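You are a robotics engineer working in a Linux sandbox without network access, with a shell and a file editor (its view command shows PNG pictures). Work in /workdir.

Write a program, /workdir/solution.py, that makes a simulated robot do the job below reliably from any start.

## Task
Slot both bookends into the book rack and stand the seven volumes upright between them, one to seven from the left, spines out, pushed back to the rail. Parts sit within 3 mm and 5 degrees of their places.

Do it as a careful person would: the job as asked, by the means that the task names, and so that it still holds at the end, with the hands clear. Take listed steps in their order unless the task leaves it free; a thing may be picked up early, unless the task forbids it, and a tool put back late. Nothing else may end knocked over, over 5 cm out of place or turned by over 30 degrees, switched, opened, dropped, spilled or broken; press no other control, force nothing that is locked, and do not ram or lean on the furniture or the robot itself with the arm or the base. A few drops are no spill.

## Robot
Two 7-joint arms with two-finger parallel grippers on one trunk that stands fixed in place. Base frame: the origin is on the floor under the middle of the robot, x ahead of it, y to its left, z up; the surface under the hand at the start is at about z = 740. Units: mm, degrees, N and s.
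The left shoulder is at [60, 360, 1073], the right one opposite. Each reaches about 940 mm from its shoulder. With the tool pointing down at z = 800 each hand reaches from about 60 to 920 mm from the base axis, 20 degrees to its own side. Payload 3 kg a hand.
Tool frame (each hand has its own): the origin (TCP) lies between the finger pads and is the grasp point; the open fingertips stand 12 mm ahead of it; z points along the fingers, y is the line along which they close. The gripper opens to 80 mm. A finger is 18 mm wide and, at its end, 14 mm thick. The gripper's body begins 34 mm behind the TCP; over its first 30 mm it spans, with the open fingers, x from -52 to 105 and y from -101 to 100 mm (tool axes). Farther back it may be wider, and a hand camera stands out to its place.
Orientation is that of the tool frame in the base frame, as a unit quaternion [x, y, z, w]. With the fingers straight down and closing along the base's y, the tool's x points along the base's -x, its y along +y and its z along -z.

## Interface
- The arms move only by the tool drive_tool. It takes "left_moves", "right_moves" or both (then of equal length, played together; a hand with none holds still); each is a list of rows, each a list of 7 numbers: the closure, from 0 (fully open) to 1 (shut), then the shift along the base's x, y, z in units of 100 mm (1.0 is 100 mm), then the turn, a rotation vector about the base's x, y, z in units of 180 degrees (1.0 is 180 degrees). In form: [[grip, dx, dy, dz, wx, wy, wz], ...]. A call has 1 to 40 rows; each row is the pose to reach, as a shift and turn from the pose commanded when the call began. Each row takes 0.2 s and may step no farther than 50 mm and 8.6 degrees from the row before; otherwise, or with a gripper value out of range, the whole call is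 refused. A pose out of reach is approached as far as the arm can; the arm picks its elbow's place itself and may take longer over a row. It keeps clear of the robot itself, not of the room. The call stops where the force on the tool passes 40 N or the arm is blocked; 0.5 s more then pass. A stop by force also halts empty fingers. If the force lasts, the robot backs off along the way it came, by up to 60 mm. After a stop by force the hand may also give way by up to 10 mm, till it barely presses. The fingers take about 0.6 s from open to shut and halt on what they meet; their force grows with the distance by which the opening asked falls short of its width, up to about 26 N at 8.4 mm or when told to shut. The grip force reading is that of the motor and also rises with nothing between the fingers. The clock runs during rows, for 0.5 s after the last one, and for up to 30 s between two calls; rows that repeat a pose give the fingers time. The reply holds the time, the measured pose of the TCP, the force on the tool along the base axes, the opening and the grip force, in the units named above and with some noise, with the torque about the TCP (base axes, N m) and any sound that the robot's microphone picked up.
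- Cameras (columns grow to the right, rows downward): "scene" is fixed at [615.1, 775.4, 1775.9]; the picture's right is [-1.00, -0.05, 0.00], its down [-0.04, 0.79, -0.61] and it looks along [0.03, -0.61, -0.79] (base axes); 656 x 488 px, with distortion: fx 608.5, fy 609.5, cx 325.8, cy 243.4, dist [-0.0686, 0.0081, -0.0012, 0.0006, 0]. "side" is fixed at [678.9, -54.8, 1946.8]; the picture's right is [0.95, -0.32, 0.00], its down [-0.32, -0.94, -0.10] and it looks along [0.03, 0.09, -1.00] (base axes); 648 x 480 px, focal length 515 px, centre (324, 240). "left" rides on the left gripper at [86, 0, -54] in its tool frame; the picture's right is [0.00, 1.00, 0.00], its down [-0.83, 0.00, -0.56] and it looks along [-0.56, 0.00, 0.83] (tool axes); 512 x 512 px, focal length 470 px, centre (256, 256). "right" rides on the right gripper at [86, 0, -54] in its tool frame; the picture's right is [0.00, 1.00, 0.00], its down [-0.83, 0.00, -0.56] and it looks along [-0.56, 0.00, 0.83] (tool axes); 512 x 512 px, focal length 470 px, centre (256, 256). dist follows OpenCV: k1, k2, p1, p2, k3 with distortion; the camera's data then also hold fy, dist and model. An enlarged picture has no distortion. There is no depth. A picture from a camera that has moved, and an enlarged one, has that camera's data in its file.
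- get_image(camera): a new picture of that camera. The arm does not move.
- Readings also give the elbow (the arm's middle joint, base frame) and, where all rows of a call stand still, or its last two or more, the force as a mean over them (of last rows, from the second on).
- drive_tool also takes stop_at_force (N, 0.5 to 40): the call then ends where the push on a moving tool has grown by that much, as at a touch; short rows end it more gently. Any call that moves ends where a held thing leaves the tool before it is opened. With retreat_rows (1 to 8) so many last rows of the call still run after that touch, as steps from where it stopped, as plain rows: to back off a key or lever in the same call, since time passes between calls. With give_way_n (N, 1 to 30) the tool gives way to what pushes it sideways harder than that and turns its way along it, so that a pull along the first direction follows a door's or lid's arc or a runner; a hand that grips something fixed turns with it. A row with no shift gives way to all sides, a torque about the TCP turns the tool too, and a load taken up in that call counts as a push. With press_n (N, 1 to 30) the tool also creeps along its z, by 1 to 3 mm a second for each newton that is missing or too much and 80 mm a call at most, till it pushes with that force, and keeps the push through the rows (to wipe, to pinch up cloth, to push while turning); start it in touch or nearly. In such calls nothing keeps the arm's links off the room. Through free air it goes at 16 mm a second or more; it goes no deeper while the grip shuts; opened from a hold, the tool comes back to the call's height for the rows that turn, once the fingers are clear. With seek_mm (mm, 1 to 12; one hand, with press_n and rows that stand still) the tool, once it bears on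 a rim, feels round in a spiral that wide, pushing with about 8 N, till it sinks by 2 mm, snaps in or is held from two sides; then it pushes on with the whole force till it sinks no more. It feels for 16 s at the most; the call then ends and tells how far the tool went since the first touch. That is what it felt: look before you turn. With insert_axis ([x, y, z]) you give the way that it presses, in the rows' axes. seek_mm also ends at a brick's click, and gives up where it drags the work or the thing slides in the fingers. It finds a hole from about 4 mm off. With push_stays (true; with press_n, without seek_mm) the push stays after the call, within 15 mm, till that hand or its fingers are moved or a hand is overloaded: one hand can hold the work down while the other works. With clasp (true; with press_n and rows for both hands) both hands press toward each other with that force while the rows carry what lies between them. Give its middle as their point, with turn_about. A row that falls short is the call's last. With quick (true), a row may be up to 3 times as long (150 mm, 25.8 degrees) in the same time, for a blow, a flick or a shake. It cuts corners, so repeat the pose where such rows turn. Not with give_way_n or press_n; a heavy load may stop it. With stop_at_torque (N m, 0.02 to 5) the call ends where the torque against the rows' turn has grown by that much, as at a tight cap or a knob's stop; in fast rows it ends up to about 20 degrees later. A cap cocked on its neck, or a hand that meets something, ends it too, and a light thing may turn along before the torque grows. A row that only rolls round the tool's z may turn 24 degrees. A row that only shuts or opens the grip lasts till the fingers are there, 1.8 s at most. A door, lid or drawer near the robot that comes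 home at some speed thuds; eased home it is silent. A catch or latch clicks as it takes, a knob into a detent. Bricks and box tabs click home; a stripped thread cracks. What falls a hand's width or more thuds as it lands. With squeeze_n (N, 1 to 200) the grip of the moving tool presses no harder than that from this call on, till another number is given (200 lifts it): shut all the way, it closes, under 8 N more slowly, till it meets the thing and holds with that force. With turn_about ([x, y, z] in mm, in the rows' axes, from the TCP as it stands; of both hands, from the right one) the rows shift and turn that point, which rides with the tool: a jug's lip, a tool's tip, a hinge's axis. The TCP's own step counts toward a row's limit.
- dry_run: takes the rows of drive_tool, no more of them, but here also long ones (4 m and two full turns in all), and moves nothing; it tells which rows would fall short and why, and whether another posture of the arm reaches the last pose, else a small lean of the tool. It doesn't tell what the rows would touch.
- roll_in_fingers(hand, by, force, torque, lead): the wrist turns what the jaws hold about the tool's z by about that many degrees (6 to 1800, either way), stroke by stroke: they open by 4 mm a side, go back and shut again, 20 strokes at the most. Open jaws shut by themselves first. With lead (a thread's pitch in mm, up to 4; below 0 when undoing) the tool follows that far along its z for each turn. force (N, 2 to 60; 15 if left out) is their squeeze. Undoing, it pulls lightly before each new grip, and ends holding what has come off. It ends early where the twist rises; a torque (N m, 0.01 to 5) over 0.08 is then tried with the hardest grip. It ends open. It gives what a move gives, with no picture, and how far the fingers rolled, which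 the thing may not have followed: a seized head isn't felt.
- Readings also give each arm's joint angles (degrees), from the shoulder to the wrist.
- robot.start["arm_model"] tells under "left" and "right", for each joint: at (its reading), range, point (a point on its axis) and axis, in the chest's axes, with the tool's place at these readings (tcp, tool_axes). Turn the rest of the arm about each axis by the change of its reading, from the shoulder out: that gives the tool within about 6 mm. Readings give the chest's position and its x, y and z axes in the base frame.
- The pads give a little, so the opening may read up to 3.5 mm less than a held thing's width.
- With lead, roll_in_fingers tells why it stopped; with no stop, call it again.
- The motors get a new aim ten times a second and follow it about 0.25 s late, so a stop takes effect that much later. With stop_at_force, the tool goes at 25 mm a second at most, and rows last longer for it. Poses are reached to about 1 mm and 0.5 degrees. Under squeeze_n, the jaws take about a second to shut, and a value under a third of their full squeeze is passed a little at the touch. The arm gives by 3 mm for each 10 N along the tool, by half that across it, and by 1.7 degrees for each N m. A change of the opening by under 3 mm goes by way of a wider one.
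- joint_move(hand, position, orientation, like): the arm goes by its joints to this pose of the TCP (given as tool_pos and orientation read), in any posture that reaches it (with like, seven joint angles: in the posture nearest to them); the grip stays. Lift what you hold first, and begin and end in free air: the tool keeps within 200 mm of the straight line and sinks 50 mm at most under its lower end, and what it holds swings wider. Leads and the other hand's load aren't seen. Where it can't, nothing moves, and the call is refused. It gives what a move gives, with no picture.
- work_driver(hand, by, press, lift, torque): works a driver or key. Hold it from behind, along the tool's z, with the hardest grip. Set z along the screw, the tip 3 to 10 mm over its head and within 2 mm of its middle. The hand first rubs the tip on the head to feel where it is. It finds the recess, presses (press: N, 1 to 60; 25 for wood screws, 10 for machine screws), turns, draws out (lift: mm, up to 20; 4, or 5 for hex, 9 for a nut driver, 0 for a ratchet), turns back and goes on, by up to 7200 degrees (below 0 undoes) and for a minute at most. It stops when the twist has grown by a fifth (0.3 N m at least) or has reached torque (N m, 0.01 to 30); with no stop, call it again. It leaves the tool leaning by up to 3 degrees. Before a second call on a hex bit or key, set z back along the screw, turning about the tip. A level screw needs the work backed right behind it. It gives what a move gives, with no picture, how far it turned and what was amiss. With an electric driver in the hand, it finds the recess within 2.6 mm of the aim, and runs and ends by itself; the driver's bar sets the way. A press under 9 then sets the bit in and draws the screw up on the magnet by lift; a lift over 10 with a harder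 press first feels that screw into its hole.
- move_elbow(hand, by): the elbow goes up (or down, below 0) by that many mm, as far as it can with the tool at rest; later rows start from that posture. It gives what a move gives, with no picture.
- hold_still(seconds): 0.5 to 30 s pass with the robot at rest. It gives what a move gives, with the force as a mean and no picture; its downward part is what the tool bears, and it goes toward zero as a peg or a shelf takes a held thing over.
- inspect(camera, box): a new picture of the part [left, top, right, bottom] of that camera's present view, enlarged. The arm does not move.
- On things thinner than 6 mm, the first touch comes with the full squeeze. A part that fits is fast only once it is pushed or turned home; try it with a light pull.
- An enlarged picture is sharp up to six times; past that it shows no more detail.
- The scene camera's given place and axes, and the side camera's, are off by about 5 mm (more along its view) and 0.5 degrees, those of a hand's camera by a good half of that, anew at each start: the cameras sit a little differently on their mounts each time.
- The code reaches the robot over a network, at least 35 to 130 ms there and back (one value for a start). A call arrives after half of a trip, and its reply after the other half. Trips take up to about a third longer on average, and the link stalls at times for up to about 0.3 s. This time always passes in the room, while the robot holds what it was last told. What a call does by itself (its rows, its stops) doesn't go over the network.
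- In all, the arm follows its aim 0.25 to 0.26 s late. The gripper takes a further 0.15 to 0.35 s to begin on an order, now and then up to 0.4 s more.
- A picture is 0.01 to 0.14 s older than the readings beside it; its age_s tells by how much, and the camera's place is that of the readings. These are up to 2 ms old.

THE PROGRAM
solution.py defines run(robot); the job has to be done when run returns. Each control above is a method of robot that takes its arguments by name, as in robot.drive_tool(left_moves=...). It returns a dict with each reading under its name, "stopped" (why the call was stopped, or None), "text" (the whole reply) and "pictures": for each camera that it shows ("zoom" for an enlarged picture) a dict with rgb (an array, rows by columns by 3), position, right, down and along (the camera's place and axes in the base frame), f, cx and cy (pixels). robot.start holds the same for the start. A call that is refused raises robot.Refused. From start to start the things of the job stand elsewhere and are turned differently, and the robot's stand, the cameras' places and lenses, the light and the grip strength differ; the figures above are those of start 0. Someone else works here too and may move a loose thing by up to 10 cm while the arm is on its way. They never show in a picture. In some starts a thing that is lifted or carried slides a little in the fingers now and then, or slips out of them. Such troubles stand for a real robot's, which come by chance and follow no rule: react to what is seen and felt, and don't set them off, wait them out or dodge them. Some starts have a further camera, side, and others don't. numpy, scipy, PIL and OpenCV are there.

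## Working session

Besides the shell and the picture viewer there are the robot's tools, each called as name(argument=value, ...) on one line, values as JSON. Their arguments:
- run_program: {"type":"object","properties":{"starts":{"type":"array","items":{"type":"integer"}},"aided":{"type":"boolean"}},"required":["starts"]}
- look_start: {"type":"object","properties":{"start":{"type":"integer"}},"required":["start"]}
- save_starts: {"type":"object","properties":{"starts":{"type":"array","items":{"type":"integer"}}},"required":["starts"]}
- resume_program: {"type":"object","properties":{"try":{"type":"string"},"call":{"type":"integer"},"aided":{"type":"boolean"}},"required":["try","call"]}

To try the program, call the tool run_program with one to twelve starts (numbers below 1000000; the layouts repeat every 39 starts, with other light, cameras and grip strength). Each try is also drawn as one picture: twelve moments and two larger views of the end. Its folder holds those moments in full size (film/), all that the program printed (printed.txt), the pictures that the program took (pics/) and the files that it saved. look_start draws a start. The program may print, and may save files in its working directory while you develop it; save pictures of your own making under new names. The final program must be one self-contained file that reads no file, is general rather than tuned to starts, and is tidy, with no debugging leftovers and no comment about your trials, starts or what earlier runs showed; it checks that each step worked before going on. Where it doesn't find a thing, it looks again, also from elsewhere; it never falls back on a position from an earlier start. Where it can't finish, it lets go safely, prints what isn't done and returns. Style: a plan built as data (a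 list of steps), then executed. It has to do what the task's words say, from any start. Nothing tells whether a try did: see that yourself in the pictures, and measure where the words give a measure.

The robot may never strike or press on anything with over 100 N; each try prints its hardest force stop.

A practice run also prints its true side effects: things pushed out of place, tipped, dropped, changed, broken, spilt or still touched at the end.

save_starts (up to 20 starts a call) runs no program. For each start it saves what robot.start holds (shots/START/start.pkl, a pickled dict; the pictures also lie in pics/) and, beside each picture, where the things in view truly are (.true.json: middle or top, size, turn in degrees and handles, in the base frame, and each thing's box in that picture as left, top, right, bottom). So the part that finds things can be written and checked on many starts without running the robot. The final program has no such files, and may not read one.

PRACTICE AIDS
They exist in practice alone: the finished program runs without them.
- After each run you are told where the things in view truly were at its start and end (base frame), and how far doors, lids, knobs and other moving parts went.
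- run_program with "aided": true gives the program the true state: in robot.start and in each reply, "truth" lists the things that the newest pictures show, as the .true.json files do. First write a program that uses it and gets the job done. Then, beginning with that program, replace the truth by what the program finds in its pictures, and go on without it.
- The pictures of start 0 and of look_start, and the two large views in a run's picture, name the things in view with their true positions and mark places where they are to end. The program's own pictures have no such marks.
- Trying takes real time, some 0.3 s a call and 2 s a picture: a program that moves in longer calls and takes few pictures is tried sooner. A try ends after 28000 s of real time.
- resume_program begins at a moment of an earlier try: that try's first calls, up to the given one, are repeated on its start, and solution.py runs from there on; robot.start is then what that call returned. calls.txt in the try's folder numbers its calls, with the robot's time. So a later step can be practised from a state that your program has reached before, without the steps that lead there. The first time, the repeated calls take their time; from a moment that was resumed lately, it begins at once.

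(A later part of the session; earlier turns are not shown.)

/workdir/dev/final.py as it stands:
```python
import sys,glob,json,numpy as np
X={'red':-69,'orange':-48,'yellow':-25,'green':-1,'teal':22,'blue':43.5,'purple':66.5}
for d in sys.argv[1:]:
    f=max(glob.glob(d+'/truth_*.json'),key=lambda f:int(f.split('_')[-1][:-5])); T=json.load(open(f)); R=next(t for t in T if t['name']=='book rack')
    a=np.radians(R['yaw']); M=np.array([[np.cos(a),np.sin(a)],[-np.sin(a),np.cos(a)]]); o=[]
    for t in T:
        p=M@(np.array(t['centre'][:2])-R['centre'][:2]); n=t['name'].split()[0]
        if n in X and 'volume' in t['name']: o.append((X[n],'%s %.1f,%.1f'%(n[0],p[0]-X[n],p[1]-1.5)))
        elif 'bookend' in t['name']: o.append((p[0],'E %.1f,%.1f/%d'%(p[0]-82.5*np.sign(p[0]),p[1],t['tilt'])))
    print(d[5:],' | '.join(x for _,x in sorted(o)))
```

run_program(starts=[117,125,127,130,135,136,138,139,142,145,131,151], aided=true)

```text
start 117: the program ran to its end; ended at 1124 s after 509 calls; force stops 0; side effects: none; picture: runs/021_start117/film.png
truly, at the start (base frame, mm): book rack middle [797.0, 61.0, 774.0], turned 36.0 degrees; slot-in bookend middle [746.0, 410.0, 830.0], turned -64.0 degrees; teal volume middle [768.0, 364.0, 800.0], turned -64.0 degrees; orange volume middle [789.0, 320.0, 800.0], turned -64.0 degrees; purple volume middle [810.0, 276.0, 800.0], turned -64.0 degrees; yellow volume middle [657.0, -122.0, 800.0], turned -97.0 degrees; blue volume middle [652.0, -171.0, 800.0], turned -97.0 degrees; red volume middle [646.0, -220.0, 800.0], turned -97.0 degrees; green volume middle [640.0, -268.0, 800.0], turned -97.0 degrees; slot-in bookend middle [634.0, -319.0, 830.0], turned -97.0 degrees; long book holder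 middle [646.0, -220.0, 755.0], turned -97.0 degrees; small book holder middle [778.0, 342.0, 755.0], turned -64.0 degrees; book card middle [850.0, -205.0, 740.0]; ink pad middle [880.0, -350.0, 748.0], turned -90.0 degrees
truly, at the end (base frame, mm): book rack middle [661.0, 80.0, 774.0], turned -90.0 degrees; slot-in bookend middle [661.0, 164.0, 830.0], turned -90.0 degrees; teal volume middle [662.0, 58.0, 843.0], turned -90.0 degrees; orange volume middle [662.0, 129.0, 843.0], turned -90.0 degrees; purple volume middle [661.0, 13.0, 843.0], turned -90.0 degrees; yellow volume middle [662.0, 105.0, 843.0], turned -90.0 degrees; blue volume middle [661.0, 37.0, 843.0], turned -90.0 degrees; red volume middle [662.0, 150.0, 843.0], turned -90.0 degrees; green volume middle [662.0, 81.0, 843.0], turned -90.0 degrees; slot-in bookend middle [660.0, -4.0, 830.0], turned -90.0 degrees
truly, parts that move: open book front half turns from 0 (shut) to 190 (open) degrees: 200.8 at the start, 200.8 to 200.8 on the way, 200.8 at the end; open book front binding turns from -3 (shut) to 46 (open) degrees: 40.6 at the start, 40.6 to 40.6 on the way, 40.6 at the end; workbook cover turns from 0 (shut) to 175 (open) degrees: -0 at the start, -0 to -0 on the way, -0 at the end; open book back binding turns from -3 (shut) to 46 (open) degrees: 40.6 at the start, 40.6 to 40.6 on the way, 40.6 at the end; essay book cover turns from 0 (shut) to 175 (open) degrees: -0 at the start, -0 to -0 on the way, -0 at the end; psychology book cover turns from 0 (shut) to 175 (open) degrees: -0 at the start, -0 to -0 on the way, -0 at the end; bookkeeping textbook cover turns from 0 (shut) to 175 (open) degrees: -0 at the start, -0 to -0 on the way, -0 at the end; teal textbook cover turns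 from 0 (shut) to 175 (open) degrees: -0 at the start, -0 to -0 on the way, -0 at the end
Done.

start 125: the program ran to its end; ended at 532 s after 287 calls; force stops 0; side effects: none; picture: runs/021_start125/film.png
truly, at the start (base frame, mm): book rack middle [760.0, 68.0, 774.0], turned 150.0 degrees; slot-in bookend middle [777.0, 395.0, 830.0], turned -76.0 degrees; teal volume middle [789.0, 346.0, 800.0], turned -76.0 degrees; orange volume middle [801.0, 298.0, 800.0], turned -76.0 degrees; purple volume middle [813.0, 251.0, 800.0], turned -76.0 degrees; yellow volume middle [752.0, -121.0, 800.0], turned -107.0 degrees; blue volume middle [738.0, -167.0, 800.0], turned -107.0 degrees; red volume middle [724.0, -214.0, 800.0], turned -107.0 degrees; green volume middle [709.0, -261.0, 800.0], turned -107.0 degrees; slot-in bookend middle [694.0, -310.0, 830.0], turned -107.0 degrees; long book holder middle [724.0, -214.0, 755.0], turned -107.0 degrees; book card middle [900.0, -205.0, 740.0]
truly, at the end (base frame, mm): book rack middle [661.0, 71.0, 774.0], turned -90.0 degrees; slot-in bookend middle [660.0, 153.0, 830.0], turned -90.0 degrees; teal volume middle [789.0, 346.0, 800.0], turned -76.0 degrees; orange volume middle [801.0, 298.0, 800.0], turned -76.0 degrees; purple volume middle [813.0, 251.0, 800.0], turned -76.0 degrees; yellow volume middle [752.0, -121.0, 800.0], turned -107.0 degrees; blue volume middle [739.0, -164.0, 801.0], turned -107.0 degrees; red volume middle [731.0, -197.0, 813.0], turned -107.0 degrees; green volume middle [709.0, -261.0, 800.0], turned -107.0 degrees; slot-in bookend middle [661.0, -12.0, 830.0], turned -90.0 degrees
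stand volume 1: the right hand was stopped: stopped in row 7 (right hand): the held thing left the tool; the commanded pose is now the measured one
stand volume 1: the right hand did not get what it reached for
stand volume 1: the right hand did not get what it reached for
Not done: stand volume 1, stand volume 2, stand volume 3, stand volume 4, stand volume 5, stand volume 6, stand volume 7, close up the left end of the row, close up the right end of the row, check the row, take the hands away

start 127: the program ran to its end; ended at 1117 s after 520 calls; force stops 0; side effects: none; picture: runs/021_start127/film.png
truly, at the start (base frame, mm): book rack middle [716.0, -89.0, 774.0], turned -123.0 degrees; slot-in bookend middle [544.0, 264.0, 830.0], turned -78.0 degrees; teal volume middle [555.0, 215.0, 800.0], turned -78.0 degrees; orange volume middle [565.0, 167.0, 800.0], turned -78.0 degrees; purple volume middle [575.0, 119.0, 800.0], turned -78.0 degrees; yellow volume middle [592.0, -297.0, 800.0], turned -109.0 degrees; blue volume middle [576.0, -343.0, 800.0], turned -109.0 degrees; red volume middle [560.0, -390.0, 800.0], turned -109.0 degrees; green volume middle [545.0, -436.0, 800.0], turned -109.0 degrees; slot-in bookend middle [528.0, -484.0, 830.0], turned -109.0 degrees; small book holder middle [560.0, 191.0, 755.0], turned -78.0 degrees; long book holder middle [560.0, -390.0, 755.0], turned -109.0 degrees; book card middle [750.0, -355.0, 740.0]
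truly, at the end (base frame, mm): book rack middle [664.0, -79.0, 774.0], turned -121.0 degrees; slot-in bookend middle [706.0, -8.0, 830.0], turned -121.0 degrees; teal volume middle [653.0, -99.0, 843.0], turned -121.0 degrees; orange volume middle [689.0, -39.0, 843.0], turned -121.0 degrees; purple volume middle [630.0, -137.0, 843.0], turned -121.0 degrees; yellow volume middle [677.0, -59.0, 843.0], turned -121.0 degrees; blue volume middle [642.0, -117.0, 843.0], turned -122.0 degrees; red volume middle [701.0, -20.0, 843.0], turned -121.0 degrees; green volume middle [665.0, -79.0, 843.0], turned -121.0 degrees; slot-in bookend middle [620.0, -151.0, 830.0], turned -121.0 degrees; long book holder middle [560.0, -390.0, 755.0], turned -109.0 degrees
truly, parts that move: open book front half turns from 0 (shut) to 190 (open) degrees: 200.8 at the start, 200.8 to 200.8 on the way, 200.8 at the end; open book front binding turns from -3 (shut) to 46 (open) degrees: 40.6 at the start, 40.6 to 40.6 on the way, 40.6 at the end; workbook cover turns from 0 (shut) to 175 (open) degrees: -0 at the start, -0 to -0 on the way, -0 at the end; essay book cover turns from 0 (shut) to 175 (open) degrees: -0 at the start, -0 to -0 on the way, -0 at the end; psychology book cover turns from 0 (shut) to 175 (open) degrees: -0 at the start, -0 to -0 on the way, -0 at the end; bookkeeping textbook cover turns from 0 (shut) to 175 (open) degrees: -0 at the start, -0 to -0 on the way, -0 at the end; open book back binding turns from -3 (shut) to 46 (open) degrees: 40.6 at the start, 40.6 to 40.6 on the way, 40.6 at the end
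Done.

start 130: the program ran to its end; ended at 1222 s after 596 calls; force stops 0; side effects: none; picture: runs/021_start130/film.png
truly, at the start (base frame, mm): book rack middle [751.0, 82.0, 774.0], turned -43.0 degrees; slot-in bookend middle [635.0, 422.0, 830.0], turned -75.0 degrees; teal volume middle [648.0, 373.0, 800.0], turned -75.0 degrees; orange volume middle [661.0, 326.0, 800.0], turned -75.0 degrees; purple volume middle [674.0, 278.0, 800.0], turned -75.0 degrees; yellow volume middle [562.0, -138.0, 800.0], turned -89.0 degrees; blue volume middle [563.0, -187.0, 800.0], turned -89.0 degrees; red volume middle [564.0, -236.0, 800.0], turned -89.0 degrees; green volume middle [564.0, -285.0, 800.0], turned -89.0 degrees; slot-in bookend middle [565.0, -336.0, 830.0], turned -89.0 degrees; long book holder middle [564.0, -236.0, 755.0], turned -89.0 degrees; book card middle [750.0, -205.0, 740.0]; small book holder middle [655.0, 349.0, 755.0], turned -75.0 degrees; book card middle [860.0, -195.0, 740.0]; ink pad middle [780.0, -350.0, 748.0], turned -90.0 degrees; rubber stamp middle [750.0, -450.0, 779.0], turned -82.0 degrees
truly, at the end (base frame, mm): book rack middle [711.0, 29.0, 774.0], turned -80.0 degrees; slot-in bookend middle [697.0, 110.0, 830.0], turned -80.0 degrees; teal volume middle [716.0, 7.0, 843.0], turned -80.0 degrees; orange volume middle [704.0, 77.0, 843.0], turned -80.0 degrees; purple volume middle [724.0, -36.0, 843.0], turned -80.0 degrees; yellow volume middle [708.0, 54.0, 843.0], turned -79.0 degrees; blue volume middle [720.0, -13.0, 843.0], turned -80.0 degrees; red volume middle [700.0, 98.0, 843.0], turned -80.0 degrees; green volume middle [712.0, 30.0, 843.0], turned -80.0 degrees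; slot-in bookend middle [725.0, -51.0, 830.0], turned -80.0 degrees; long book holder middle [564.0, -236.0, 755.0], turned -89.0 degrees; small book holder middle [655.0, 349.0, 755.0], turned -75.0 degrees
truly, parts that move: essay book cover turns from 0 (shut) to 175 (open) degrees: -0 at the start, -0 to -0 on the way, -0 at the end; open book front half turns from 0 (shut) to 190 (open) degrees: 200.8 at the start, 200.8 to 200.8 on the way, 200.8 at the end; open book front binding turns from -3 (shut) to 46 (open) degrees: 40.6 at the start, 40.6 to 40.6 on the way, 40.6 at the end; workbook cover turns from 0 (shut) to 175 (open) degrees: -0 at the start, -0 to -0 on the way, -0 at the end; open book back binding turns from -3 (shut) to 46 (open) degrees: 40.6 at the start, 40.6 to 40.6 on the way, 40.6 at the end; psychology book cover turns from 0 (shut) to 175 (open) degrees: -0 at the start, -0 to -0 on the way, -0 at the end; dictionary cover turns from 0 (shut) to 175 (open) degrees: -0 at the start, -0 to -0 on the way, -0 at the end; bookkeeping textbook cover turns from 0 (shut) to 175 (open) degrees: -0 at the start, -0 to -0 on the way, -0 at the end
Done.

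start 135: the program ran to its end; ended at 1155 s after 526 calls; force stops 0; side effects: none; picture: runs/021_start135/film.png
truly, at the start (base frame, mm): book rack middle [776.0, -69.0, 774.0], turned 146.0 degrees; slot-in bookend middle [768.0, 249.0, 830.0], turned -89.0 degrees; teal volume middle [769.0, 198.0, 800.0], turned -89.0 degrees; orange volume middle [769.0, 149.0, 800.0], turned -89.0 degrees; purple volume middle [770.0, 100.0, 800.0], turned -89.0 degrees; yellow volume middle [718.0, -261.0, 800.0], turned -99.0 degrees; blue volume middle [710.0, -310.0, 800.0], turned -99.0 degrees; red volume middle [702.0, -358.0, 800.0], turned -99.0 degrees; green volume middle [695.0, -406.0, 800.0], turned -99.0 degrees; slot-in bookend middle [687.0, -457.0, 830.0], turned -99.0 degrees; long book holder middle [702.0, -358.0, 755.0], turned -99.0 degrees; small book holder middle [769.0, 174.0, 755.0], turned -89.0 degrees
truly, at the end (base frame, mm): book rack middle [650.0, -69.0, 774.0], turned -90.0 degrees; slot-in bookend middle [649.0, 13.0, 830.0], turned -90.0 degrees; teal volume middle [651.0, -91.0, 843.0], turned -90.0 degrees; orange volume middle [650.0, -21.0, 843.0], turned -90.0 degrees; purple volume middle [651.0, -136.0, 843.0], turned -90.0 degrees; yellow volume middle [650.0, -45.0, 843.0], turned -90.0 degrees; blue volume middle [651.0, -113.0, 843.0], turned -90.0 degrees; red volume middle [650.0, 0.0, 843.0], turned -90.0 degrees; green volume middle [651.0, -69.0, 843.0], turned -90.0 degrees; slot-in bookend middle [649.0, -154.0, 830.0], turned -90.0 degrees
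truly, parts that move: bookkeeping textbook cover turns from 0 (shut) to 175 (open) degrees: -0 at the start, -0 to -0 on the way, -0 at the end; workbook cover turns from 0 (shut) to 175 (open) degrees: -0 at the start, -0 to -0 on the way, -0 at the end; open book front half turns from 0 (shut) to 190 (open) degrees: 200.8 at the start, 200.8 to 200.8 on the way, 200.8 at the end
Done.

start 136: the program ran to its end; ended at 195 s after 84 calls; force stops 0; side effects: none; picture: runs/021_start136/film.png
truly, at the start (base frame, mm): book rack middle [856.0, -11.0, 774.0], turned 53.0 degrees; slot-in bookend middle [682.0, 339.0, 830.0], turned -87.0 degrees; teal volume middle [685.0, 288.0, 800.0], turned -87.0 degrees; orange volume middle [687.0, 239.0, 800.0], turned -87.0 degrees; purple volume middle [690.0, 190.0, 800.0], turned -87.0 degrees; yellow volume middle [647.0, -216.0, 800.0], turned -77.0 degrees; blue volume middle [658.0, -264.0, 800.0], turned -77.0 degrees; red volume middle [670.0, -312.0, 800.0], turned -77.0 degrees; green volume middle [681.0, -359.0, 800.0], turned -77.0 degrees; slot-in bookend middle [692.0, -409.0, 830.0], turned -77.0 degrees; long book holder middle [670.0, -312.0, 755.0], turned -77.0 degrees; small book holder middle [686.0, 264.0, 755.0], turned -87.0 degrees; book card middle [850.0, -305.0, 740.0]; ink pad middle [880.0, -450.0, 748.0], turned -90.0 degrees; rubber stamp middle [850.0, -550.0, 779.0], turned -82.0 degrees; book card middle [960.0, -295.0, 740.0]
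truly, at the end (base frame, mm): book rack middle [856.0, -11.0, 774.0], turned 53.0 degrees; slot-in bookend middle [682.0, 339.0, 830.0], turned -87.0 degrees; teal volume middle [685.0, 288.0, 800.0], turned -87.0 degrees; orange volume middle [687.0, 239.0, 800.0], turned -87.0 degrees; purple volume middle [690.0, 190.0, 800.0], turned -87.0 degrees; yellow volume middle [647.0, -216.0, 800.0], turned -77.0 degrees; blue volume middle [658.0, -264.0, 800.0], turned -77.0 degrees; red volume middle [670.0, -312.0, 800.0], turned -77.0 degrees; green volume middle [681.0, -359.0, 800.0], turned -77.0 degrees; slot-in bookend middle [692.0, -409.0, 830.0], turned -77.0 degrees
truly, parts that move: open book front half turns from 0 (shut) to 190 (open) degrees: 200.8 at the start, 200.8 to 200.8 on the way, 200.8 at the end; open book front binding turns from -3 (shut) to 46 (open) degrees: 40.6 at the start, 40.6 to 40.6 on the way, 40.6 at the end; workbook cover turns from 0 (shut) to 175 (open) degrees: -0 at the start, -0 to -0 on the way, -0 at the end; teal textbook cover turns from 0 (shut) to 175 (open) degrees: -0 at the start, -0 to -0 on the way, -0 at the end; essay book cover turns from 0 (shut) to 175 (open) degrees: -0 at the start, -0 to -0 on the way, -0 at the end
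set the rack within reach: the rack cannot be brought within reach of both hands
set the rack within reach: the rack cannot be brought within reach of both hands
set the rack within reach: the rack cannot be brought within reach of both hands
Not done: set the rack within reach, make way for the hands, slot the left bookend, slot the right bookend, stand volume 1, stand volume 2, stand volume 3, stand volume 4, stand volume 5, stand volume 6, stand volume 7, close up the left end of the row, close up the right end of the row, check the row, take the hands away

start 138: the program ran to its end; ended at 1161 s after 565 calls; force stops 0; side effects: none; picture: runs/021_start138/film.png
truly, at the start (base frame, mm): book rack middle [799.0, -79.0, 774.0], turned 163.0 degrees; slot-in bookend middle [754.0, 271.0, 830.0], turned -108.0 degrees; teal volume middle [738.0, 223.0, 800.0], turned -108.0 degrees; orange volume middle [722.0, 176.0, 800.0], turned -108.0 degrees; purple volume middle [707.0, 130.0, 800.0], turned -108.0 degrees; yellow volume middle [625.0, -243.0, 800.0], turned -82.0 degrees; blue volume middle [632.0, -291.0, 800.0], turned -82.0 degrees; red volume middle [639.0, -340.0, 800.0], turned -82.0 degrees; green volume middle [647.0, -388.0, 800.0], turned -82.0 degrees; slot-in bookend middle [654.0, -439.0, 830.0], turned -82.0 degrees; small book holder middle [730.0, 199.0, 755.0], turned -108.0 degrees; long book holder middle [639.0, -340.0, 755.0], turned -82.0 degrees; book card middle [850.0, -355.0, 740.0]
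truly, at the end (base frame, mm): book rack middle [591.0, -43.0, 774.0], turned -90.0 degrees; slot-in bookend middle [590.0, 40.0, 830.0], turned -90.0 degrees; teal volume middle [592.0, -65.0, 843.0], turned -89.0 degrees; orange volume middle [591.0, 7.0, 843.0], turned -90.0 degrees; purple volume middle [592.0, -109.0, 843.0], turned -90.0 degrees; yellow volume middle [592.0, -16.0, 843.0], turned -90.0 degrees; blue volume middle [592.0, -86.0, 843.0], turned -90.0 degrees; red volume middle [591.0, 27.0, 843.0], turned -90.0 degrees; green volume middle [592.0, -41.0, 843.0], turned -90.0 degrees; slot-in bookend middle [591.0, -127.0, 830.0], turned -90.0 degrees; long book holder middle [639.0, -340.0, 755.0], turned -82.0 degrees
truly, parts that move: open book front half turns from 0 (shut) to 190 (open) degrees: 200.8 at the start, 200.8 to 200.8 on the way, 200.8 at the end; open book front binding turns from -3 (shut) to 46 (open) degrees: 40.6 at the start, 40.6 to 40.6 on the way, 40.6 at the end; workbook cover turns from 0 (shut) to 175 (open) degrees: -0 at the start, -0 to -0 on the way, -0 at the end; essay book cover turns from 0 (shut) to 175 (open) degrees: -0 at the start, -0 to -0 on the way, -0 at the end; bookkeeping textbook cover turns from 0 (shut) to 175 (open) degrees: -0 at the start, -0 to -0 on the way, -0 at the end; psychology book cover turns from 0 (shut) to 175 (open) degrees: -0 at the start, -0 to -0 on the way, -0 at the end; teal textbook cover turns from 0 (shut) to 175 (open) degrees: -0 at the start, -0 to -0 on the way, -0 at the end
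Done.

start 139: the program ran to its end; ended at 1213 s after 570 calls; force stops 0; side effects: none; picture: runs/021_start139/film.png
truly, at the start (base frame, mm): book rack middle [829.0, -6.0, 774.0], turned 100.0 degrees; slot-in bookend middle [795.0, 327.0, 830.0], turned -94.0 degrees; teal volume middle [791.0, 276.0, 800.0], turned -94.0 degrees; orange volume middle [788.0, 227.0, 800.0], turned -94.0 degrees; purple volume middle [784.0, 178.0, 800.0], turned -94.0 degrees; yellow volume middle [713.0, -227.0, 800.0], turned -91.0 degrees; blue volume middle [712.0, -276.0, 800.0], turned -91.0 degrees; red volume middle [711.0, -325.0, 800.0], turned -91.0 degrees; green volume middle [710.0, -374.0, 800.0], turned -91.0 degrees; slot-in bookend middle [709.0, -425.0, 830.0], turned -91.0 degrees; long book holder middle [711.0, -325.0, 755.0], turned -91.0 degrees; small book holder middle [790.0, 251.0, 755.0], turned -94.0 degrees; book card middle [900.0, -305.0, 740.0]; ink pad middle [930.0, -450.0, 748.0], turned -90.0 degrees; rubber stamp middle [900.0, -550.0, 779.0], turned -82.0 degrees
truly, at the end (base frame, mm): book rack middle [682.0, -25.0, 774.0], turned -90.0 degrees; slot-in bookend middle [681.0, 59.0, 830.0], turned -90.0 degrees; teal volume middle [683.0, -47.0, 843.0], turned -90.0 degrees; orange volume middle [683.0, 24.0, 843.0], turned -90.0 degrees; purple volume middle [683.0, -91.0, 843.0], turned -90.0 degrees; yellow volume middle [683.0, 0.0, 843.0], turned -90.0 degrees; blue volume middle [683.0, -68.0, 843.0], turned -90.0 degrees; red volume middle [682.0, 45.0, 843.0], turned -89.0 degrees; green volume middle [683.0, -24.0, 843.0], turned -90.0 degrees; slot-in bookend middle [681.0, -107.0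, 830.0], turned -90.0 degrees
truly, parts that move: open book front half turns from 0 (shut) to 190 (open) degrees: 200.8 at the start, 200.8 to 200.8 on the way, 200.8 at the end; workbook cover turns from 0 (shut) to 175 (open) degrees: -0 at the start, -0 to -0 on the way, -0 at the end; open book front binding turns from -3 (shut) to 46 (open) degrees: 40.6 at the start, 40.6 to 40.6 on the way, 40.6 at the end; essay book cover turns from 0 (shut) to 175 (open) degrees: -0 at the start, -0 to -0 on the way, -0 at the end; bookkeeping textbook cover turns from 0 (shut) to 175 (open) degrees: -0 at the start, -0 to -0 on the way, -0 at the end; teal textbook cover turns from 0 (shut) to 175 (open) degrees: -0 at the start, -0 to -0 on the way, -0 at the end; geography book cover turns from 0 (shut) to 175 (open) degrees: -0 at the start, -0 to -0 on the way, -0 at the end
stand volume 3: the right hand did not get what it reached for
Done.

start 142: the program ran to its end; ended at 1099 s after 482 calls; force stops 0; side effects: none; picture: runs/021_start142/film.png
truly, at the start (base frame, mm): book rack middle [717.0, 88.0, 774.0], turned -168.0 degrees; slot-in bookend middle [691.0, 411.0, 830.0], turned -103.0 degrees; teal volume middle [679.0, 361.0, 800.0], turned -103.0 degrees; orange volume middle [668.0, 314.0, 800.0], turned -103.0 degrees; purple volume middle [656.0, 266.0, 800.0], turned -103.0 degrees; yellow volume middle [532.0, -79.0, 800.0], turned -80.0 degrees; blue volume middle [540.0, -127.0, 800.0], turned -80.0 degrees; red volume middle [548.0, -175.0, 800.0], turned -80.0 degrees; green volume middle [556.0, -223.0, 800.0], turned -80.0 degrees; slot-in bookend middle [564.0, -274.0, 830.0], turned -80.0 degrees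; long book holder middle [548.0, -175.0, 755.0], turned -80.0 degrees; small book holder middle [673.0, 337.0, 755.0], turned -103.0 degrees; book card middle [750.0, -205.0, 740.0]; ink pad middle [780.0, -350.0, 748.0], turned -90.0 degrees
truly, at the end (base frame, mm): book rack middle [691.0, 70.0, 774.0], turned -80.0 degrees; slot-in bookend middle [675.0, 151.0, 830.0], turned -80.0 degrees; teal volume middle [695.0, 48.0, 843.0], turned -80.0 degrees; orange volume middle [683.0, 118.0, 843.0], turned -80.0 degrees; purple volume middle [703.0, 5.0, 843.0], turned -80.0 degrees; yellow volume middle [687.0, 95.0, 843.0], turned -80.0 degrees; blue volume middle [699.0, 28.0, 843.0], turned -80.0 degrees; red volume middle [679.0, 139.0, 843.0], turned -80.0 degrees; green volume middle [691.0, 71.0, 843.0], turned -80.0 degrees; slot-in bookend middle [705.0, -13.0, 830.0], turned -80.0 degrees
truly, parts that move: open book front half turns from 0 (shut) to 190 (open) degrees: 200.8 at the start, 200.8 to 200.8 on the way, 200.8 at the end; workbook cover turns from 0 (shut) to 175 (open) degrees: -0 at the start, -0 to -0 on the way, -0 at the end; open book front binding turns from -3 (shut) to 46 (open) degrees: 40.6 at the start, 40.6 to 40.6 on the way, 40.6 at the end; open book back binding turns from -3 (shut) to 46 (open) degrees: 40.6 at the start, 40.6 to 40.6 on the way, 40.6 at the end; essay book cover turns from 0 (shut) to 175 (open) degrees: -0 at the start, -0 to -0 on the way, -0 at the end; teal textbook cover turns from 0 (shut) to 175 (open) degrees: -0 at the start, -0 to -0 on the way, -0 at the end; psychology book cover turns from 0 (shut) to 175 (open) degrees: -0 at the start, -0 to -0 on the way, -0 at the end; bookkeeping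 textbook cover turns from 0 (shut) to 175 (open) degrees: -0 at the start, -0 to -0 on the way, -0 at the end
Done.

start 145: the program ran to its end; ended at 1021 s after 429 calls; force stops 0; side effects: none; picture: runs/021_start145/film.png
truly, at the start (base frame, mm): book rack middle [673.0, -46.0, 774.0], turned -96.0 degrees; slot-in bookend middle [510.0, 297.0, 830.0], turned -65.0 degrees; teal volume middle [531.0, 251.0, 800.0], turned -65.0 degrees; orange volume middle [552.0, 207.0, 800.0], turned -65.0 degrees; purple volume middle [573.0, 163.0, 800.0], turned -65.0 degrees; yellow volume middle [470.0, -181.0, 800.0], turned -88.0 degrees; blue volume middle [471.0, -230.0, 800.0], turned -88.0 degrees; red volume middle [473.0, -279.0, 800.0], turned -88.0 degrees; green volume middle [475.0, -327.0, 800.0], turned -88.0 degrees; slot-in bookend middle [477.0, -378.0, 830.0], turned -88.0 degrees; long book holder middle [473.0, -279.0, 755.0], turned -88.0 degrees; book card middle [650.0, -305.0, 740.0]; ink pad middle [680.0, -450.0, 748.0], turned -90.0 degrees; small book holder middle [542.0, 229.0, 755.0], turned -65.0 degrees; rubber stamp middle [650.0, -550.0, 779.0], turned -82.0 degrees; book card middle [760.0, -295.0, 740.0]
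truly, at the end (base frame, mm): book rack middle [673.0, -46.0, 774.0], turned -96.0 degrees; slot-in bookend middle [680.0, 37.0, 830.0], turned -96.0 degrees; teal volume middle [672.0, -68.0, 843.0], turned -95.0 degrees; orange volume middle [678.0, 3.0, 843.0], turned -95.0 degrees; purple volume middle [667.0, -112.0, 843.0], turned -96.0 degrees; yellow volume middle [676.0, -21.0, 843.0], turned -95.0 degrees; blue volume middle [670.0, -89.0, 843.0], turned -95.0 degrees; red volume middle [680.0, 23.0, 843.0], turned -96.0 degrees; green volume middle [674.0, -45.0, 843.0], turned -96.0 degrees; slot-in bookend middle [664.0, -129.0, 830.0], turned -96.0 degrees; long book holder middle [473.0, -279.0, 755.0], turned -88.0 degrees; small book holder middle [542.0, 229.0, 755.0], turned -65.0 degrees; rubber stamp middle [650.0, -550.0, 779.0], turned -82.0 degrees; ink pad middle [680.0, -450.0, 748.0], turned -90.0 degrees
truly, parts that move: open book front half turns from 0 (shut) to 190 (open) degrees: 200.8 at the start, 200.8 to 200.8 on the way, 200.8 at the end; teal textbook cover turns from 0 (shut) to 175 (open) degrees: -0 at the start, -0 to -0 on the way, -0 at the end; workbook cover turns from 0 (shut) to 175 (open) degrees: -0 at the start, -0 to -0 on the way, -0 at the end; essay book cover turns from 0 (shut) to 175 (open) degrees: -0 at the start, -0 to -0 on the way, -0 at the end; open book front binding turns from -3 (shut) to 46 (open) degrees: 40.6 at the start, 40.6 to 40.6 on the way, 40.6 at the end; open book back binding turns from -3 (shut) to 46 (open) degrees: 40.6 at the start, 40.6 to 40.6 on the way, 40.6 at the end; psychology book cover turns from 0 (shut) to 175 (open) degrees: -0 at the start, -0 to -0 on the way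, -0 at the end; dictionary cover turns from 0 (shut) to 175 (open) degrees: -0 at the start, -0 to -0 on the way, -0 at the end
Done.

start 131: the program ran to its end; ended at 1575 s after 653 calls; force stops 0; side effects: none; picture: runs/021_start131/film.png
truly, at the start (base frame, mm): book rack middle [871.0, -127.0, 774.0], turned -91.0 degrees; slot-in bookend middle [689.0, 137.0, 830.0], turned -106.0 degrees; teal volume middle [675.0, 88.0, 800.0], turned -106.0 degrees; orange volume middle [662.0, 40.0, 800.0], turned -106.0 degrees; purple volume middle [648.0, -7.0, 800.0], turned -106.0 degrees; yellow volume middle [660.0, -295.0, 800.0], turned -78.0 degrees; blue volume middle [671.0, -343.0, 800.0], turned -78.0 degrees; red volume middle [682.0, -391.0, 800.0], turned -78.0 degrees; green volume middle [692.0, -439.0, 800.0], turned -78.0 degrees; slot-in bookend middle [703.0, -489.0, 830.0], turned -78.0 degrees; small book holder middle [668.0, 64.0, 755.0], turned -106.0 degrees
truly, at the end (base frame, mm): book rack middle [639.0, -142.0, 774.0], turned -175.0 degrees; slot-in bookend middle [555.0, -149.0, 830.0], turned -175.0 degrees; teal volume middle [617.0, -145.0, 843.0], turned -174.0 degrees; orange volume middle [687.0, -138.0, 843.0], turned -175.0 degrees; purple volume middle [573.0, -149.0, 843.0], turned -175.0 degrees; yellow volume middle [664.0, -140.0, 843.0], turned -175.0 degrees; blue volume middle [595.0, -147.0, 843.0], turned -174.0 degrees; red volume middle [708.0, -136.0, 843.0], turned -174.0 degrees; green volume middle [640.0, -142.0, 843.0], turned -175.0 degrees; slot-in bookend middle [723.0, -133.0, 830.0], turned -175.0 degrees
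truly, parts that move: open book front half turns from 0 (shut) to 190 (open) degrees: 200.8 at the start, 200.8 to 200.8 on the way, 200.8 at the end; teal textbook cover turns from 0 (shut) to 175 (open) degrees: -0 at the start, -0 to -0 on the way, -0 at the end; workbook cover turns from 0 (shut) to 175 (open) degrees: -0 at the start, -0 to -0 on the way, -0 at the end; open book front binding turns from -3 (shut) to 46 (open) degrees: 40.6 at the start, 40.6 to 40.6 on the way, 40.6 at the end; essay book cover turns from 0 (shut) to 175 (open) degrees: -0 at the start, -0 to -0 on the way, -0 at the end; psychology book cover turns from 0 (shut) to 175 (open) degrees: -0 at the start, -0 to -0 on the way, -0 at the end; bookkeeping textbook cover turns from 0 (shut) to 175 (open) degrees: -0 at the start, -0 to -0 on the way, -0 at the end
stand volume 1: the left hand does not reach [ 696.  -67. 1074.]
Done.

start 151: the program ran to its end; ended at 1221 s after 554 calls; force stops 0; side effects: none; picture: runs/021_start151/film.png
truly, at the start (base frame, mm): book rack middle [834.0, 25.0, 774.0], turned -80.0 degrees; slot-in bookend middle [755.0, 370.0, 830.0], turned -91.0 degrees; teal volume middle [755.0, 319.0, 800.0], turned -91.0 degrees; orange volume middle [754.0, 270.0, 800.0], turned -91.0 degrees; purple volume middle [753.0, 221.0, 800.0], turned -91.0 degrees; yellow volume middle [734.0, -192.0, 800.0], turned -94.0 degrees; blue volume middle [731.0, -241.0, 800.0], turned -94.0 degrees; red volume middle [728.0, -290.0, 800.0], turned -94.0 degrees; green volume middle [725.0, -339.0, 800.0], turned -94.0 degrees; slot-in bookend middle [722.0, -390.0, 830.0], turned -94.0 degrees; long book holder middle [728.0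, -290.0, 755.0], turned -94.0 degrees
truly, at the end (base frame, mm): book rack middle [721.0, 14.0, 774.0], turned -85.0 degrees; slot-in bookend middle [713.0, 97.0, 830.0], turned -85.0 degrees; teal volume middle [724.0, -8.0, 843.0], turned -85.0 degrees; orange volume middle [718.0, 63.0, 843.0], turned -85.0 degrees; purple volume middle [725.0, -52.0, 843.0], turned -85.0 degrees; yellow volume middle [720.0, 39.0, 843.0], turned -85.0 degrees; blue volume middle [726.0, -29.0, 843.0], turned -85.0 degrees; red volume middle [716.0, 84.0, 843.0], turned -85.0 degrees; green volume middle [722.0, 15.0, 843.0], turned -85.0 degrees; slot-in bookend middle [727.0, -68.0, 830.0], turned -85.0 degrees
truly, parts that move: open book front half turns from 0 (shut) to 190 (open) degrees: 200.8 at the start, 200.8 to 200.8 on the way, 200.8 at the end; open book front binding turns from -3 (shut) to 46 (open) degrees: 40.6 at the start, 40.6 to 40.6 on the way, 40.6 at the end; workbook cover turns from 0 (shut) to 175 (open) degrees: -0 at the start, -0 to -0 on the way, -0 at the end; open book back binding turns from -3 (shut) to 46 (open) degrees: 40.6 at the start, 40.6 to 40.6 on the way, 40.6 at the end; psychology book cover turns from 0 (shut) to 175 (open) degrees: -0 at the start, -0 to -0 on the way, -0 at the end; dictionary cover turns from 0 (shut) to 175 (open) degrees: -0 at the start, -0 to -0 on the way, -0 at the end; bookkeeping textbook cover turns from 0 (shut) to 175 (open) degrees: -0 at the start, -0 to -0 on the way, -0 at the end
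Done.
```

```bash
cd /workdir; python dev/final.py runs/021_*; echo; tail -22 runs/021_start125/log.txt | cut -c1-190; echo; cat runs/021_start136/log.txt | cut -c1-190; grep -B6 -A3 TROUBLE runs/021_start139/log.txt runs/021_start131/log.txt -h | cut -c1-190
```

```text
021_start117 E -1.5,0.0/1 | r -1.0,-0.5 | o -1.0,-0.5 | y 0.0,-0.5 | g 0.0,-0.5 | t 0.0,-0.5 | b -0.5,-1.5 | p 0.5,-1.5 | E 1.5,-1.0/2
021_start125 E 0.5,-1.0/0 | r 337.0,68.5 | o -179.0,138.5 | y 217.0,89.5 | g 333.0,46.5 | t -297.0,126.5 | b 191.5,76.5 | p -246.5,150.5 | E 0.5,-0.0/0
021_start127 E 0.0,-0.6/0 | r -0.6,-0.2 | o 0.8,-0.7 | y 1.2,-0.7 | g 0.5,-0.6 | t 0.8,-0.6 | b 0.4,-0.8 | p 0.7,-0.8 | E 1.9,-0.6/2
021_start130 E 0.3,0.3/0 | r -0.9,-0.4 | o -0.5,-0.1 | y -0.1,-0.1 | g 0.2,-0.3 | t 0.5,-0.4 | b -0.6,0.1 | p -0.2,0.0 | E -1.3,-0.1/1
021_start131 E -2.0,-1.6/1 | r -0.3,-1.5 | o -0.2,-1.3 | y -0.1,-1.3 | g 0.0,-1.4 | t 0.2,-0.4 | b 0.8,-0.4 | p -0.1,-0.3 | E 1.8,-0.3/1
021_start135 E 0.5,-1.0/0 | r 0.0,-1.5 | o 0.0,-1.5 | y 1.0,-1.5 | g 1.0,-0.5 | t 0.0,-0.5 | b 0.5,-0.5 | p 0.5,-0.5 | E 2.5,-1.0/1
021_start136 E -334.1,-108.5/1 | r -283.3,-34.1 | o 146.0,283.9 | y -264.5,42.0 | g -382.2,-71.2 | t 113.9,315.0 | b -364.7,4.4 | p -5.9,252.0 | E 92.3,349.6/1
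021_start138 E -0.5,-1.0/0 | r -1.0,-1.5 | o -2.0,-1.5 | y -2.0,-0.5 | g -1.0,-0.5 | t 0.0,-0.5 | b -0.5,-0.5 | p -0.5,-0.5 | E 1.5,-0.0/1
021_start139 E -1.5,-1.0/1 | r -1.0,-1.5 | o -1.0,-0.5 | y 0.0,-0.5 | g 0.0,-0.5 | t 0.0,-0.5 | b -0.5,-0.5 | p -0.5,-0.5 | E -0.5,-1.0/0
021_start142 E -0.0,-1.7/0 | r -1.0,-1.3 | o -0.7,-1.0 | y -0.3,-1.1 | g 0.0,-1.3 | t 0.4,-1.4 | b -0.7,-0.9 | p -0.4,-1.0 | E 1.7,-0.6/1
021_start145 E -0.8,-1.7/0 | r -0.4,-1.8 | o -1.3,-1.6 | y -0.2,-1.1 | g -0.1,-0.6 | t -0.0,-0.2 | b -0.4,0.0 | p -0.2,-0.6 | E 1.0,-0.3/1
021_start151 E -0.9,-0.7/0 | r -1.2,-0.4 | o -1.1,-0.2 | y 0.0,-0.3 | g 0.1,-0.4 | t 0.2,-0.4 | b -0.2,-0.3 | p -0.4,-3.3 | E -0.3,-1.2/0

[298 c149]   insert 0 17.79 [-0.1, -0.2, -1.7] [0.03, -0.09, 0.03]
[306 c155]   rack [ 0.2 -0.6 -0.1] 1.00 MISS [-1.5  0.5  0. ] yaw 0.1 tilt 0
[306 c155]   slotted 22.13 [-0.1 -1.5 -1.2] MISS [-2.8  1.1  0.5] yaw 0.1 tilt 0
[306 c155] == stand volume 1
[310 c158] volume 1 0.00 0.90 0.90 [0.9 0.7 0.2] MISS [-0.2  0.6  0.5] yaw 0.1 tilt 90
[317 c165]   again 0.97
[325 c167]   take 1 0.80 22.00 [-0.1, -0.3, -0.6] [-0.03, -0.01, -0.04]
[329 c169] STOP stopped in row 7 (right hand): the held thing left the tool; the commanded pose is now the measured one
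[329 c169] TROUBLE the right hand was stopped: stopped in row 7 (right hand): the held thing left the tool; the commanded pose is now the measured one 
[361 c192] measure 6 [660.2  71.4 740.  -90. ] 0.97 MISS [-0.8  0.4  0. ] yaw 0.0 tilt 0 [-0.3  1.6  3.1  0.2 -0.   0.2] [-0.3 -1.1  0.  -0.3 -0.2 -0.3]
[443 c226] volumes 1 [ 739.3 -176.8] 2 [800.2 298.6] 3 [ 751.6 -120.5] 4 [ 709. -261.] 5 [787.9 345.9] 7 [811.7 251.2]
[455 c230] volume 1 0.00 0.84 0.84 [ 4.  -1.  -0.6] MISS [ 12.3  19.2 -12.5] yaw 0.6 tilt 90
[463 c238]   again 0.95
[465 c239]   take 1 39.61 0 [0.7, -0.8, 0.1] [-0.01, -0.04, -0.01]
[467 c241] TROUBLE the right hand did not get what it reached for 
[506 c269] measure 6 [660.   71.3 740.  -90. ] 0.95 MISS [-1.   0.3  0. ] yaw 0.0 tilt 0 [-0.3  1.6  3.1  0.2 -0.   0.2] [-0.3 -1.1  0.  -0.3 -0.2 -0.3]
[506 c269] volumes
[512 c272] volume 1 0.00 0.85 0.85 [-0.2 -0.2 -0.1] MISS [ 12.1  19.  -12.5] yaw 0.5 tilt 90
[518 c278]   again 0.95
[521 c279]   take 1 37.40 0 [-1.2, -1.1, 1.4] [-0.04, -0.02, -0.01]
[523 c281] TROUBLE the right hand did not get what it reached for 
[523 c282] == let go

[0 c0] == find the rack
[31 c19] measure 6 [855.8 -11.6 740.   53.3] 1.00 MISS [-0.2 -0.6  0. ] yaw 0.3 tilt 0 [ 1.2 -0.3 -1.4  0.1  0.1 -0.1] [ 0.5  2.4 -0.4  0.   0.  -0.1]
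[31 c19] == find the volumes
[52 c26] volumes 1 [ 669.  -311.1] 2 [687.2 238.2] 3 [ 646.9 -216. ] 4 [ 679.9 -358.9] 5 [684.6 287. ] 6 [ 658.1 -263.7] 7 [689.9 189.4]
[52 c26] == find the left bookend
[66 c30] bookend left 27.44 MISS [-0.3 -1.8  0.4] yaw 0.3 tilt 1
[66 c30] == find the right bookend
[74 c34] bookend right 26.26 MISS [-0.3  0.6  0.4] yaw -0.4 tilt 1
[74 c34] == set the rack within reach
[78 c37] TROUBLE the rack cannot be brought within reach of both hands 
[120 c54] measure 6 [856.1 -11.7 740.   53.4] 1.00 MISS [ 0.1 -0.7  0. ] yaw 0.4 tilt 0 [ 1.5 -0.2 -1.5  0.1  0.1 -0.1] [ 0.1  2.7 -0.2  0.   0.  -0.1]
[120 c54] volumes
[129 c58] TROUBLE the rack cannot be brought within reach of both hands 
[170 c77] measure 6 [856.1 -11.3 740.   53.4] 1.00 MISS [ 0.1 -0.3  0. ] yaw 0.4 tilt 0 [ 0.9  0.8 -1.3  0.2  0.2 -0.1] [ 0.1  2.9  0.1  0.1  0.1 -0.2]
[170 c77] volumes
[180 c82] TROUBLE the rack cannot be brought within reach of both hands 
[180 c83] == let go
[551 c258]   rack [ 0.4 -0.2 -0. ] 1.00 MISS [-1.3  0.   0. ] yaw 0.2 tilt 0
[551 c258]   stands 2 0.97 [-0.7  0.  -0.1] MISS [-0.9 -0.2 -0. ] yaw 0.2 tilt 0
[551 c258] == stand volume 3
[555 c262] volume 3 0.00 0.90 0.90 [-0.7  0.6 -0.2] MISS [-0.5  0.3  0.5] yaw -0.4 tilt 90
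[559 c265]   again 0.95
[561 c266]   take 3 36.21 0 [0.0, 0.0, 0.8] [0.0, 0.0, -0.02]
[564 c268] TROUBLE the right hand did not get what it reached for 
[592 c287] measure 6 [681.1 -24.8 740.  -89.8] 0.99 MISS [-0.9  0.2  0. ] yaw 0.2 tilt 0 [-1.3  2.9  6.5 -0.1  0.2  0.1] [-1.  -0.7 -5.5 -0.2 -0.3 -0.1]
[592 c287] volumes
[597 c290] volume 3 0.00 0.90 0.90 [-0.1  0.   0. ] MISS [-0.5  0.3  0.5] yaw -0.4 tilt 90
--
[752 c304] == stand volume 1
[758 c307] volume 1 0.00 0.92 0.92 [ 0.2 -0.2  0.4] MISS [-0.9 -0.1  0.5] yaw 0.3 tilt 90
[764 c313]   again 0.99
[772 c315]   take 1 -0.30 21.70 [0.4, 0.2, 0.4] [0.04, 0.01, -0.01]
[786 c321]   hold 0.93 [-0.3 -1.6  1.9  0.4] 21.70 MISS [ 0.6 -0.3 -2.5] yaw -0.1 tilt 45
[798 c324]   take 1 -0.64 21.70 [0.1, 1.1, -0.7] [0.01, 0.0, 0.02]
[812 c330] TROUBLE the left hand does not reach [ 696.  -67. 1074.] 
[826 c338] measure 3 [ 638.9 -141.2  740.  -174.7] 1.00 MISS [-0.1  0.8  0. ] yaw 0.3 tilt 0 [ 2.2  1.1  0.5  0.  -0.1  0. ] [-4.4  1.6 -0.5  0.2 -0.1  0. ]
[826 c338] volumes
[837 c342]   hold 0.98 [ 1.9  1.1 -0.7 -0.2] 21.70 MISS [ 1.5 -0.3 -1.5] yaw 0.1 tilt 0
```

```bash
cd /workdir; tail -32 runs/021_start151/log.txt | cut -c1-150; sed -n 258,268p runs/021_start139/replies.txt | cut -c1-200; sed -n 322,331p runs/021_start131/replies.txt | cut -c1-200; sed -n 166,170p runs/021_start125/replies.txt | cut -c1-200
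```

```text
[1023 c464]   down 8.40 [ 0.8  1.3 -0.9] [0.9, -0.5, 0.6] [0.02, 0.11, -0.01]
[1036 c469]   push 16.31 [-0.4, 0.6, 0.0]
[1039 c470]   push 1.07 [-3.0, 0.1, -1.2]
[1045 c476]   rack [ 0.3 -0.4 -0. ] 1.00 MISS [-0.7  0.   0. ] yaw -0.1 tilt 0
[1045 c476]   stands 6 0.98 [0.2 0.  0.1] MISS [-0.5 -0.4 -0. ] yaw -0.1 tilt 0
[1045 c476] == stand volume 7
[1066 c488]   spread right 0.10 0.10
[1077 c495] volume 7 0.00 0.90 0.90 [0.5 1.1 0. ] MISS [0.9 0.2 0.5] yaw 0.3 tilt 90
[1081 c498]   again 0.98
[1088 c500]   take 7 1.50 26.80 [0.0, -0.4, -0.3] [0.01, -0.01, -0.05]
[1104 c507]   hold 0.94 [ 1.6 -0.6  0.8  0.1] 26.80 MISS [ 1.5 -0.  -1. ] yaw -0.2 tilt 45
[1118 c510]   take 7 1.19 26.80 [-0.7, 0.1, 0.5] [-0.02, 0.01, -0.01]
[1134 c517]   hold 0.97 [ 0.7 -0.9  0.3  0.4] 26.80 MISS [ 0.2  0.7 -1. ] yaw -0.4 tilt 0
[1134 c517]   rack [0.2 0.5 0. ] 1.00 MISS [-0.2 -0.1  0. ] yaw -0.1 tilt 0
[1159 c526]   down 7.60 [-0.5 -0.2 -0.6] [1.0, -0.7, 0.1] [0.04, 0.05, -0.01]
[1173 c531]   push 0.24 [-2.0, 0.1, 0.5]
[1178 c535]   rack [-0.3 -0.7 -0.4] 0.92 MISS [-0.9  0.1  0. ] yaw -0.6 tilt 0
[1178 c535]   stands 7 0.97 [ 0.2 -1.1 -0.3] MISS [ 0.6 -0.4 -0. ] yaw -0.6 tilt 0
[1178 c535] == close up the left end of the row
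[1193 c541]   snug 0.91
[1193 c541] == close up the right end of the row
[1209 c548]   snug 2.03
[1209 c548] == check the row
[1212 c551]   rack [ 0.2 -0.3 -0.1] 0.94 MISS [-1.2 -0.1  0. ] yaw -0.6 tilt 0
[1212 c551]   stands 1 0.99 [-0.4  0.  -0.1] MISS [ 0.  -0.9 -0. ] yaw -0.6 tilt 0
[1212 c551]   stands 2 0.98 [-0.5  0.1 -0.1] MISS [-0.3 -0.6 -0. ] yaw -0.6 tilt 0
[1212 c551]   stands 3 0.99 [1.1 0.2 0. ] MISS [-0.3 -1.1  0. ] yaw -0.6 tilt 0
[1212 c551]   stands 4 0.98 [0.7 0.7 0. ] MISS [-0.  -0.6  0. ] yaw -0.6 tilt 0
[1212 c551]   stands 5 0.97 [ 1.1  1.  -0.1] MISS [ 0. -1. -0.] yaw -0.6 tilt 0
[1212 c551]   stands 6 0.97 [ 0.5  1.1 -0.1] MISS [-0.3 -0.8 -0. ] yaw -0.6 tilt 0
[1212 c551]   stands 7 0.97 [ 0.3 -1.1 -0.4] MISS [ 0.2 -0.7 -0. ] yaw -0.6 tilt 0
[1212 c551] == take the hands away
258 None get_image right 
259 552.4 move_elbow  
260 554.6 drive_tool  ('r', 8, [693.1, -229.4, 966.5], 'w', 59.7, 0.1, 'F', [0.0, -0.2, 0.5], 'T', [-0.02, -0.02, -0.02]) 
261 555.5 drive_tool  ('r', 2, [692.7, -225.5, 964.8], 'w', 59.7, 0.0, 'F', [-0.5, -0.5, 0.3], 'T', [-0.01, -0.01, 0.0]) 
262 None get_image right 
263 557.8 drive_tool  ('r', 2, [712.8, -226.9, 963.7], 'w', 30.9, 0.1, 'F', [0.5, 0.3, 0.0], 'T', [0.0, 0.03, 0.01]) 
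264 559.1 drive_tool  ('r', 4, [712.6, -226.6, 877.6], 'w', 30.9, 0.0, 'F', [0.1, -0.2, 0.1], 'T', [0.02, 0.04, -0.02]) 
265 None get_image right 
266 561.8 drive_tool  ('r', 25, [713.9, -224.3, 865.2], 'w', 30.9, 0.1, 'F', [0.0, 0.0, 0.8], 'T', [0.0, 0.0, -0.02]) stopped in row 8 (right hand): the force on the tool changed by as muc
267 563.2 drive_tool  ('r', 4, [713.9, -224.4, 865.2], 'w', 30.9, 0.0, 'F', [0.3, 0.3, 0.4], 'T', [0.02, 0.02, 0.01]) 
268 564.4 drive_tool  ('r', 3, [711.7, -227.6, 877.2], 'w', 30.9, 0.0, 'F', [-0.2, -0.1, 0.4], 'T', [-0.04, 0.02, -0.01]) 
322 791.0 drive_tool  ('l', 7, [600.5, 46.3, 1144.8], 'w', 51.5, 0.0, 'F', [-0.7, 0.2, 0.0], 'T', [0.03, -0.01, 0.0]) 
323 796.8 drive_tool  ('l', 26, [599.2, 9.1, 1109.8], 'w', 51.5, 0.0, 'F', [0.6, 0.2, -0.2], 'T', [-0.01, 0.03, -0.03]) 
324 798.6 drive_tool  ('l', 4, [599.5, 9.3, 1109.8], 'w', 21.7, 24.9, 'F', [0.1, 1.1, -0.7], 'T', [0.01, 0.0, 0.02]) 
325 800.3 drive_tool  ('r', 4, [599.4, -19.6, 1070.1], 'w', 43.9, 0.1, 'F', [-0.7, 0.1, -0.6], 'T', [-0.01, -0.01, 0.01]) 
326 801.7 drive_tool  ('r', 4, [599.0, -89.8, 1140.9], 'w', 43.9, 0.1, 'F', [0.0, -0.2, -0.1], 'T', [-0.01, 0.01, 0.01]) 
327 806.5 drive_tool  ('r', 21, [401.1, -430.2, 1100.0], 'w', 43.9, 0.0, 'F', [0.3, 1.0, 0.1], 'T', [0.01, 0.02, 0.0]) 
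328 810.9 drive_tool  ('l', 20, [643.0, -24.2, 1092.2], 'w', 21.7, 25.0, 'F', [-0.3, 0.1, 0.1], 'T', [-0.02, 0.03, -0.02]) 
329 811.7 drive_tool  ('l', 20, [642.2, -24.5, 1090.4], 'w', 21.7, 24.5, 'F', [0.1, -0.5, 0.5], 'T', [0.02, 0.05, 0.01]) 
330 812.5 drive_tool  ('l', 20, [641.7, -24.7, 1089.5], 'w', 21.7, 24.7, 'F', [0.6, -0.6, -0.2], 'T', [-0.03, 0.02, 0.02]) 
331 None get_image scene 
166 323.5 drive_tool  ('r', 24, [723.9, -213.4, 829.8], 'w', 26.6, 0.2, 'F', [-0.4, 2.0, 0.3], 'T', [0.02, -0.03, 0.03]) 
167 325.3 drive_tool  ('r', 4, [724.1, -213.5, 830.2], 'w', 22.0, 29.0, 'F', [-0.1, -0.3, -0.6], 'T', [-0.03, -0.01, -0.04]) 
168 327.1 drive_tool  ('r', 6, [724.5, -214.9, 870.2], 'w', 22.0, 29.2, 'F', [-0.1, -0.7, -2.1], 'T', [-0.01, 0.01, 0.02]) 
169 329.1 drive_tool  ('r', 8, [723.8, -214.9, 1008.2], 'w', 0.1, 22.8, 'F', [-0.3, -0.4, 1.8], 'T', [0.07, -0.06, 0.0]) stopped in row 7 (right hand): the held thing left the tool; the comma
170 None get_image scene 
```

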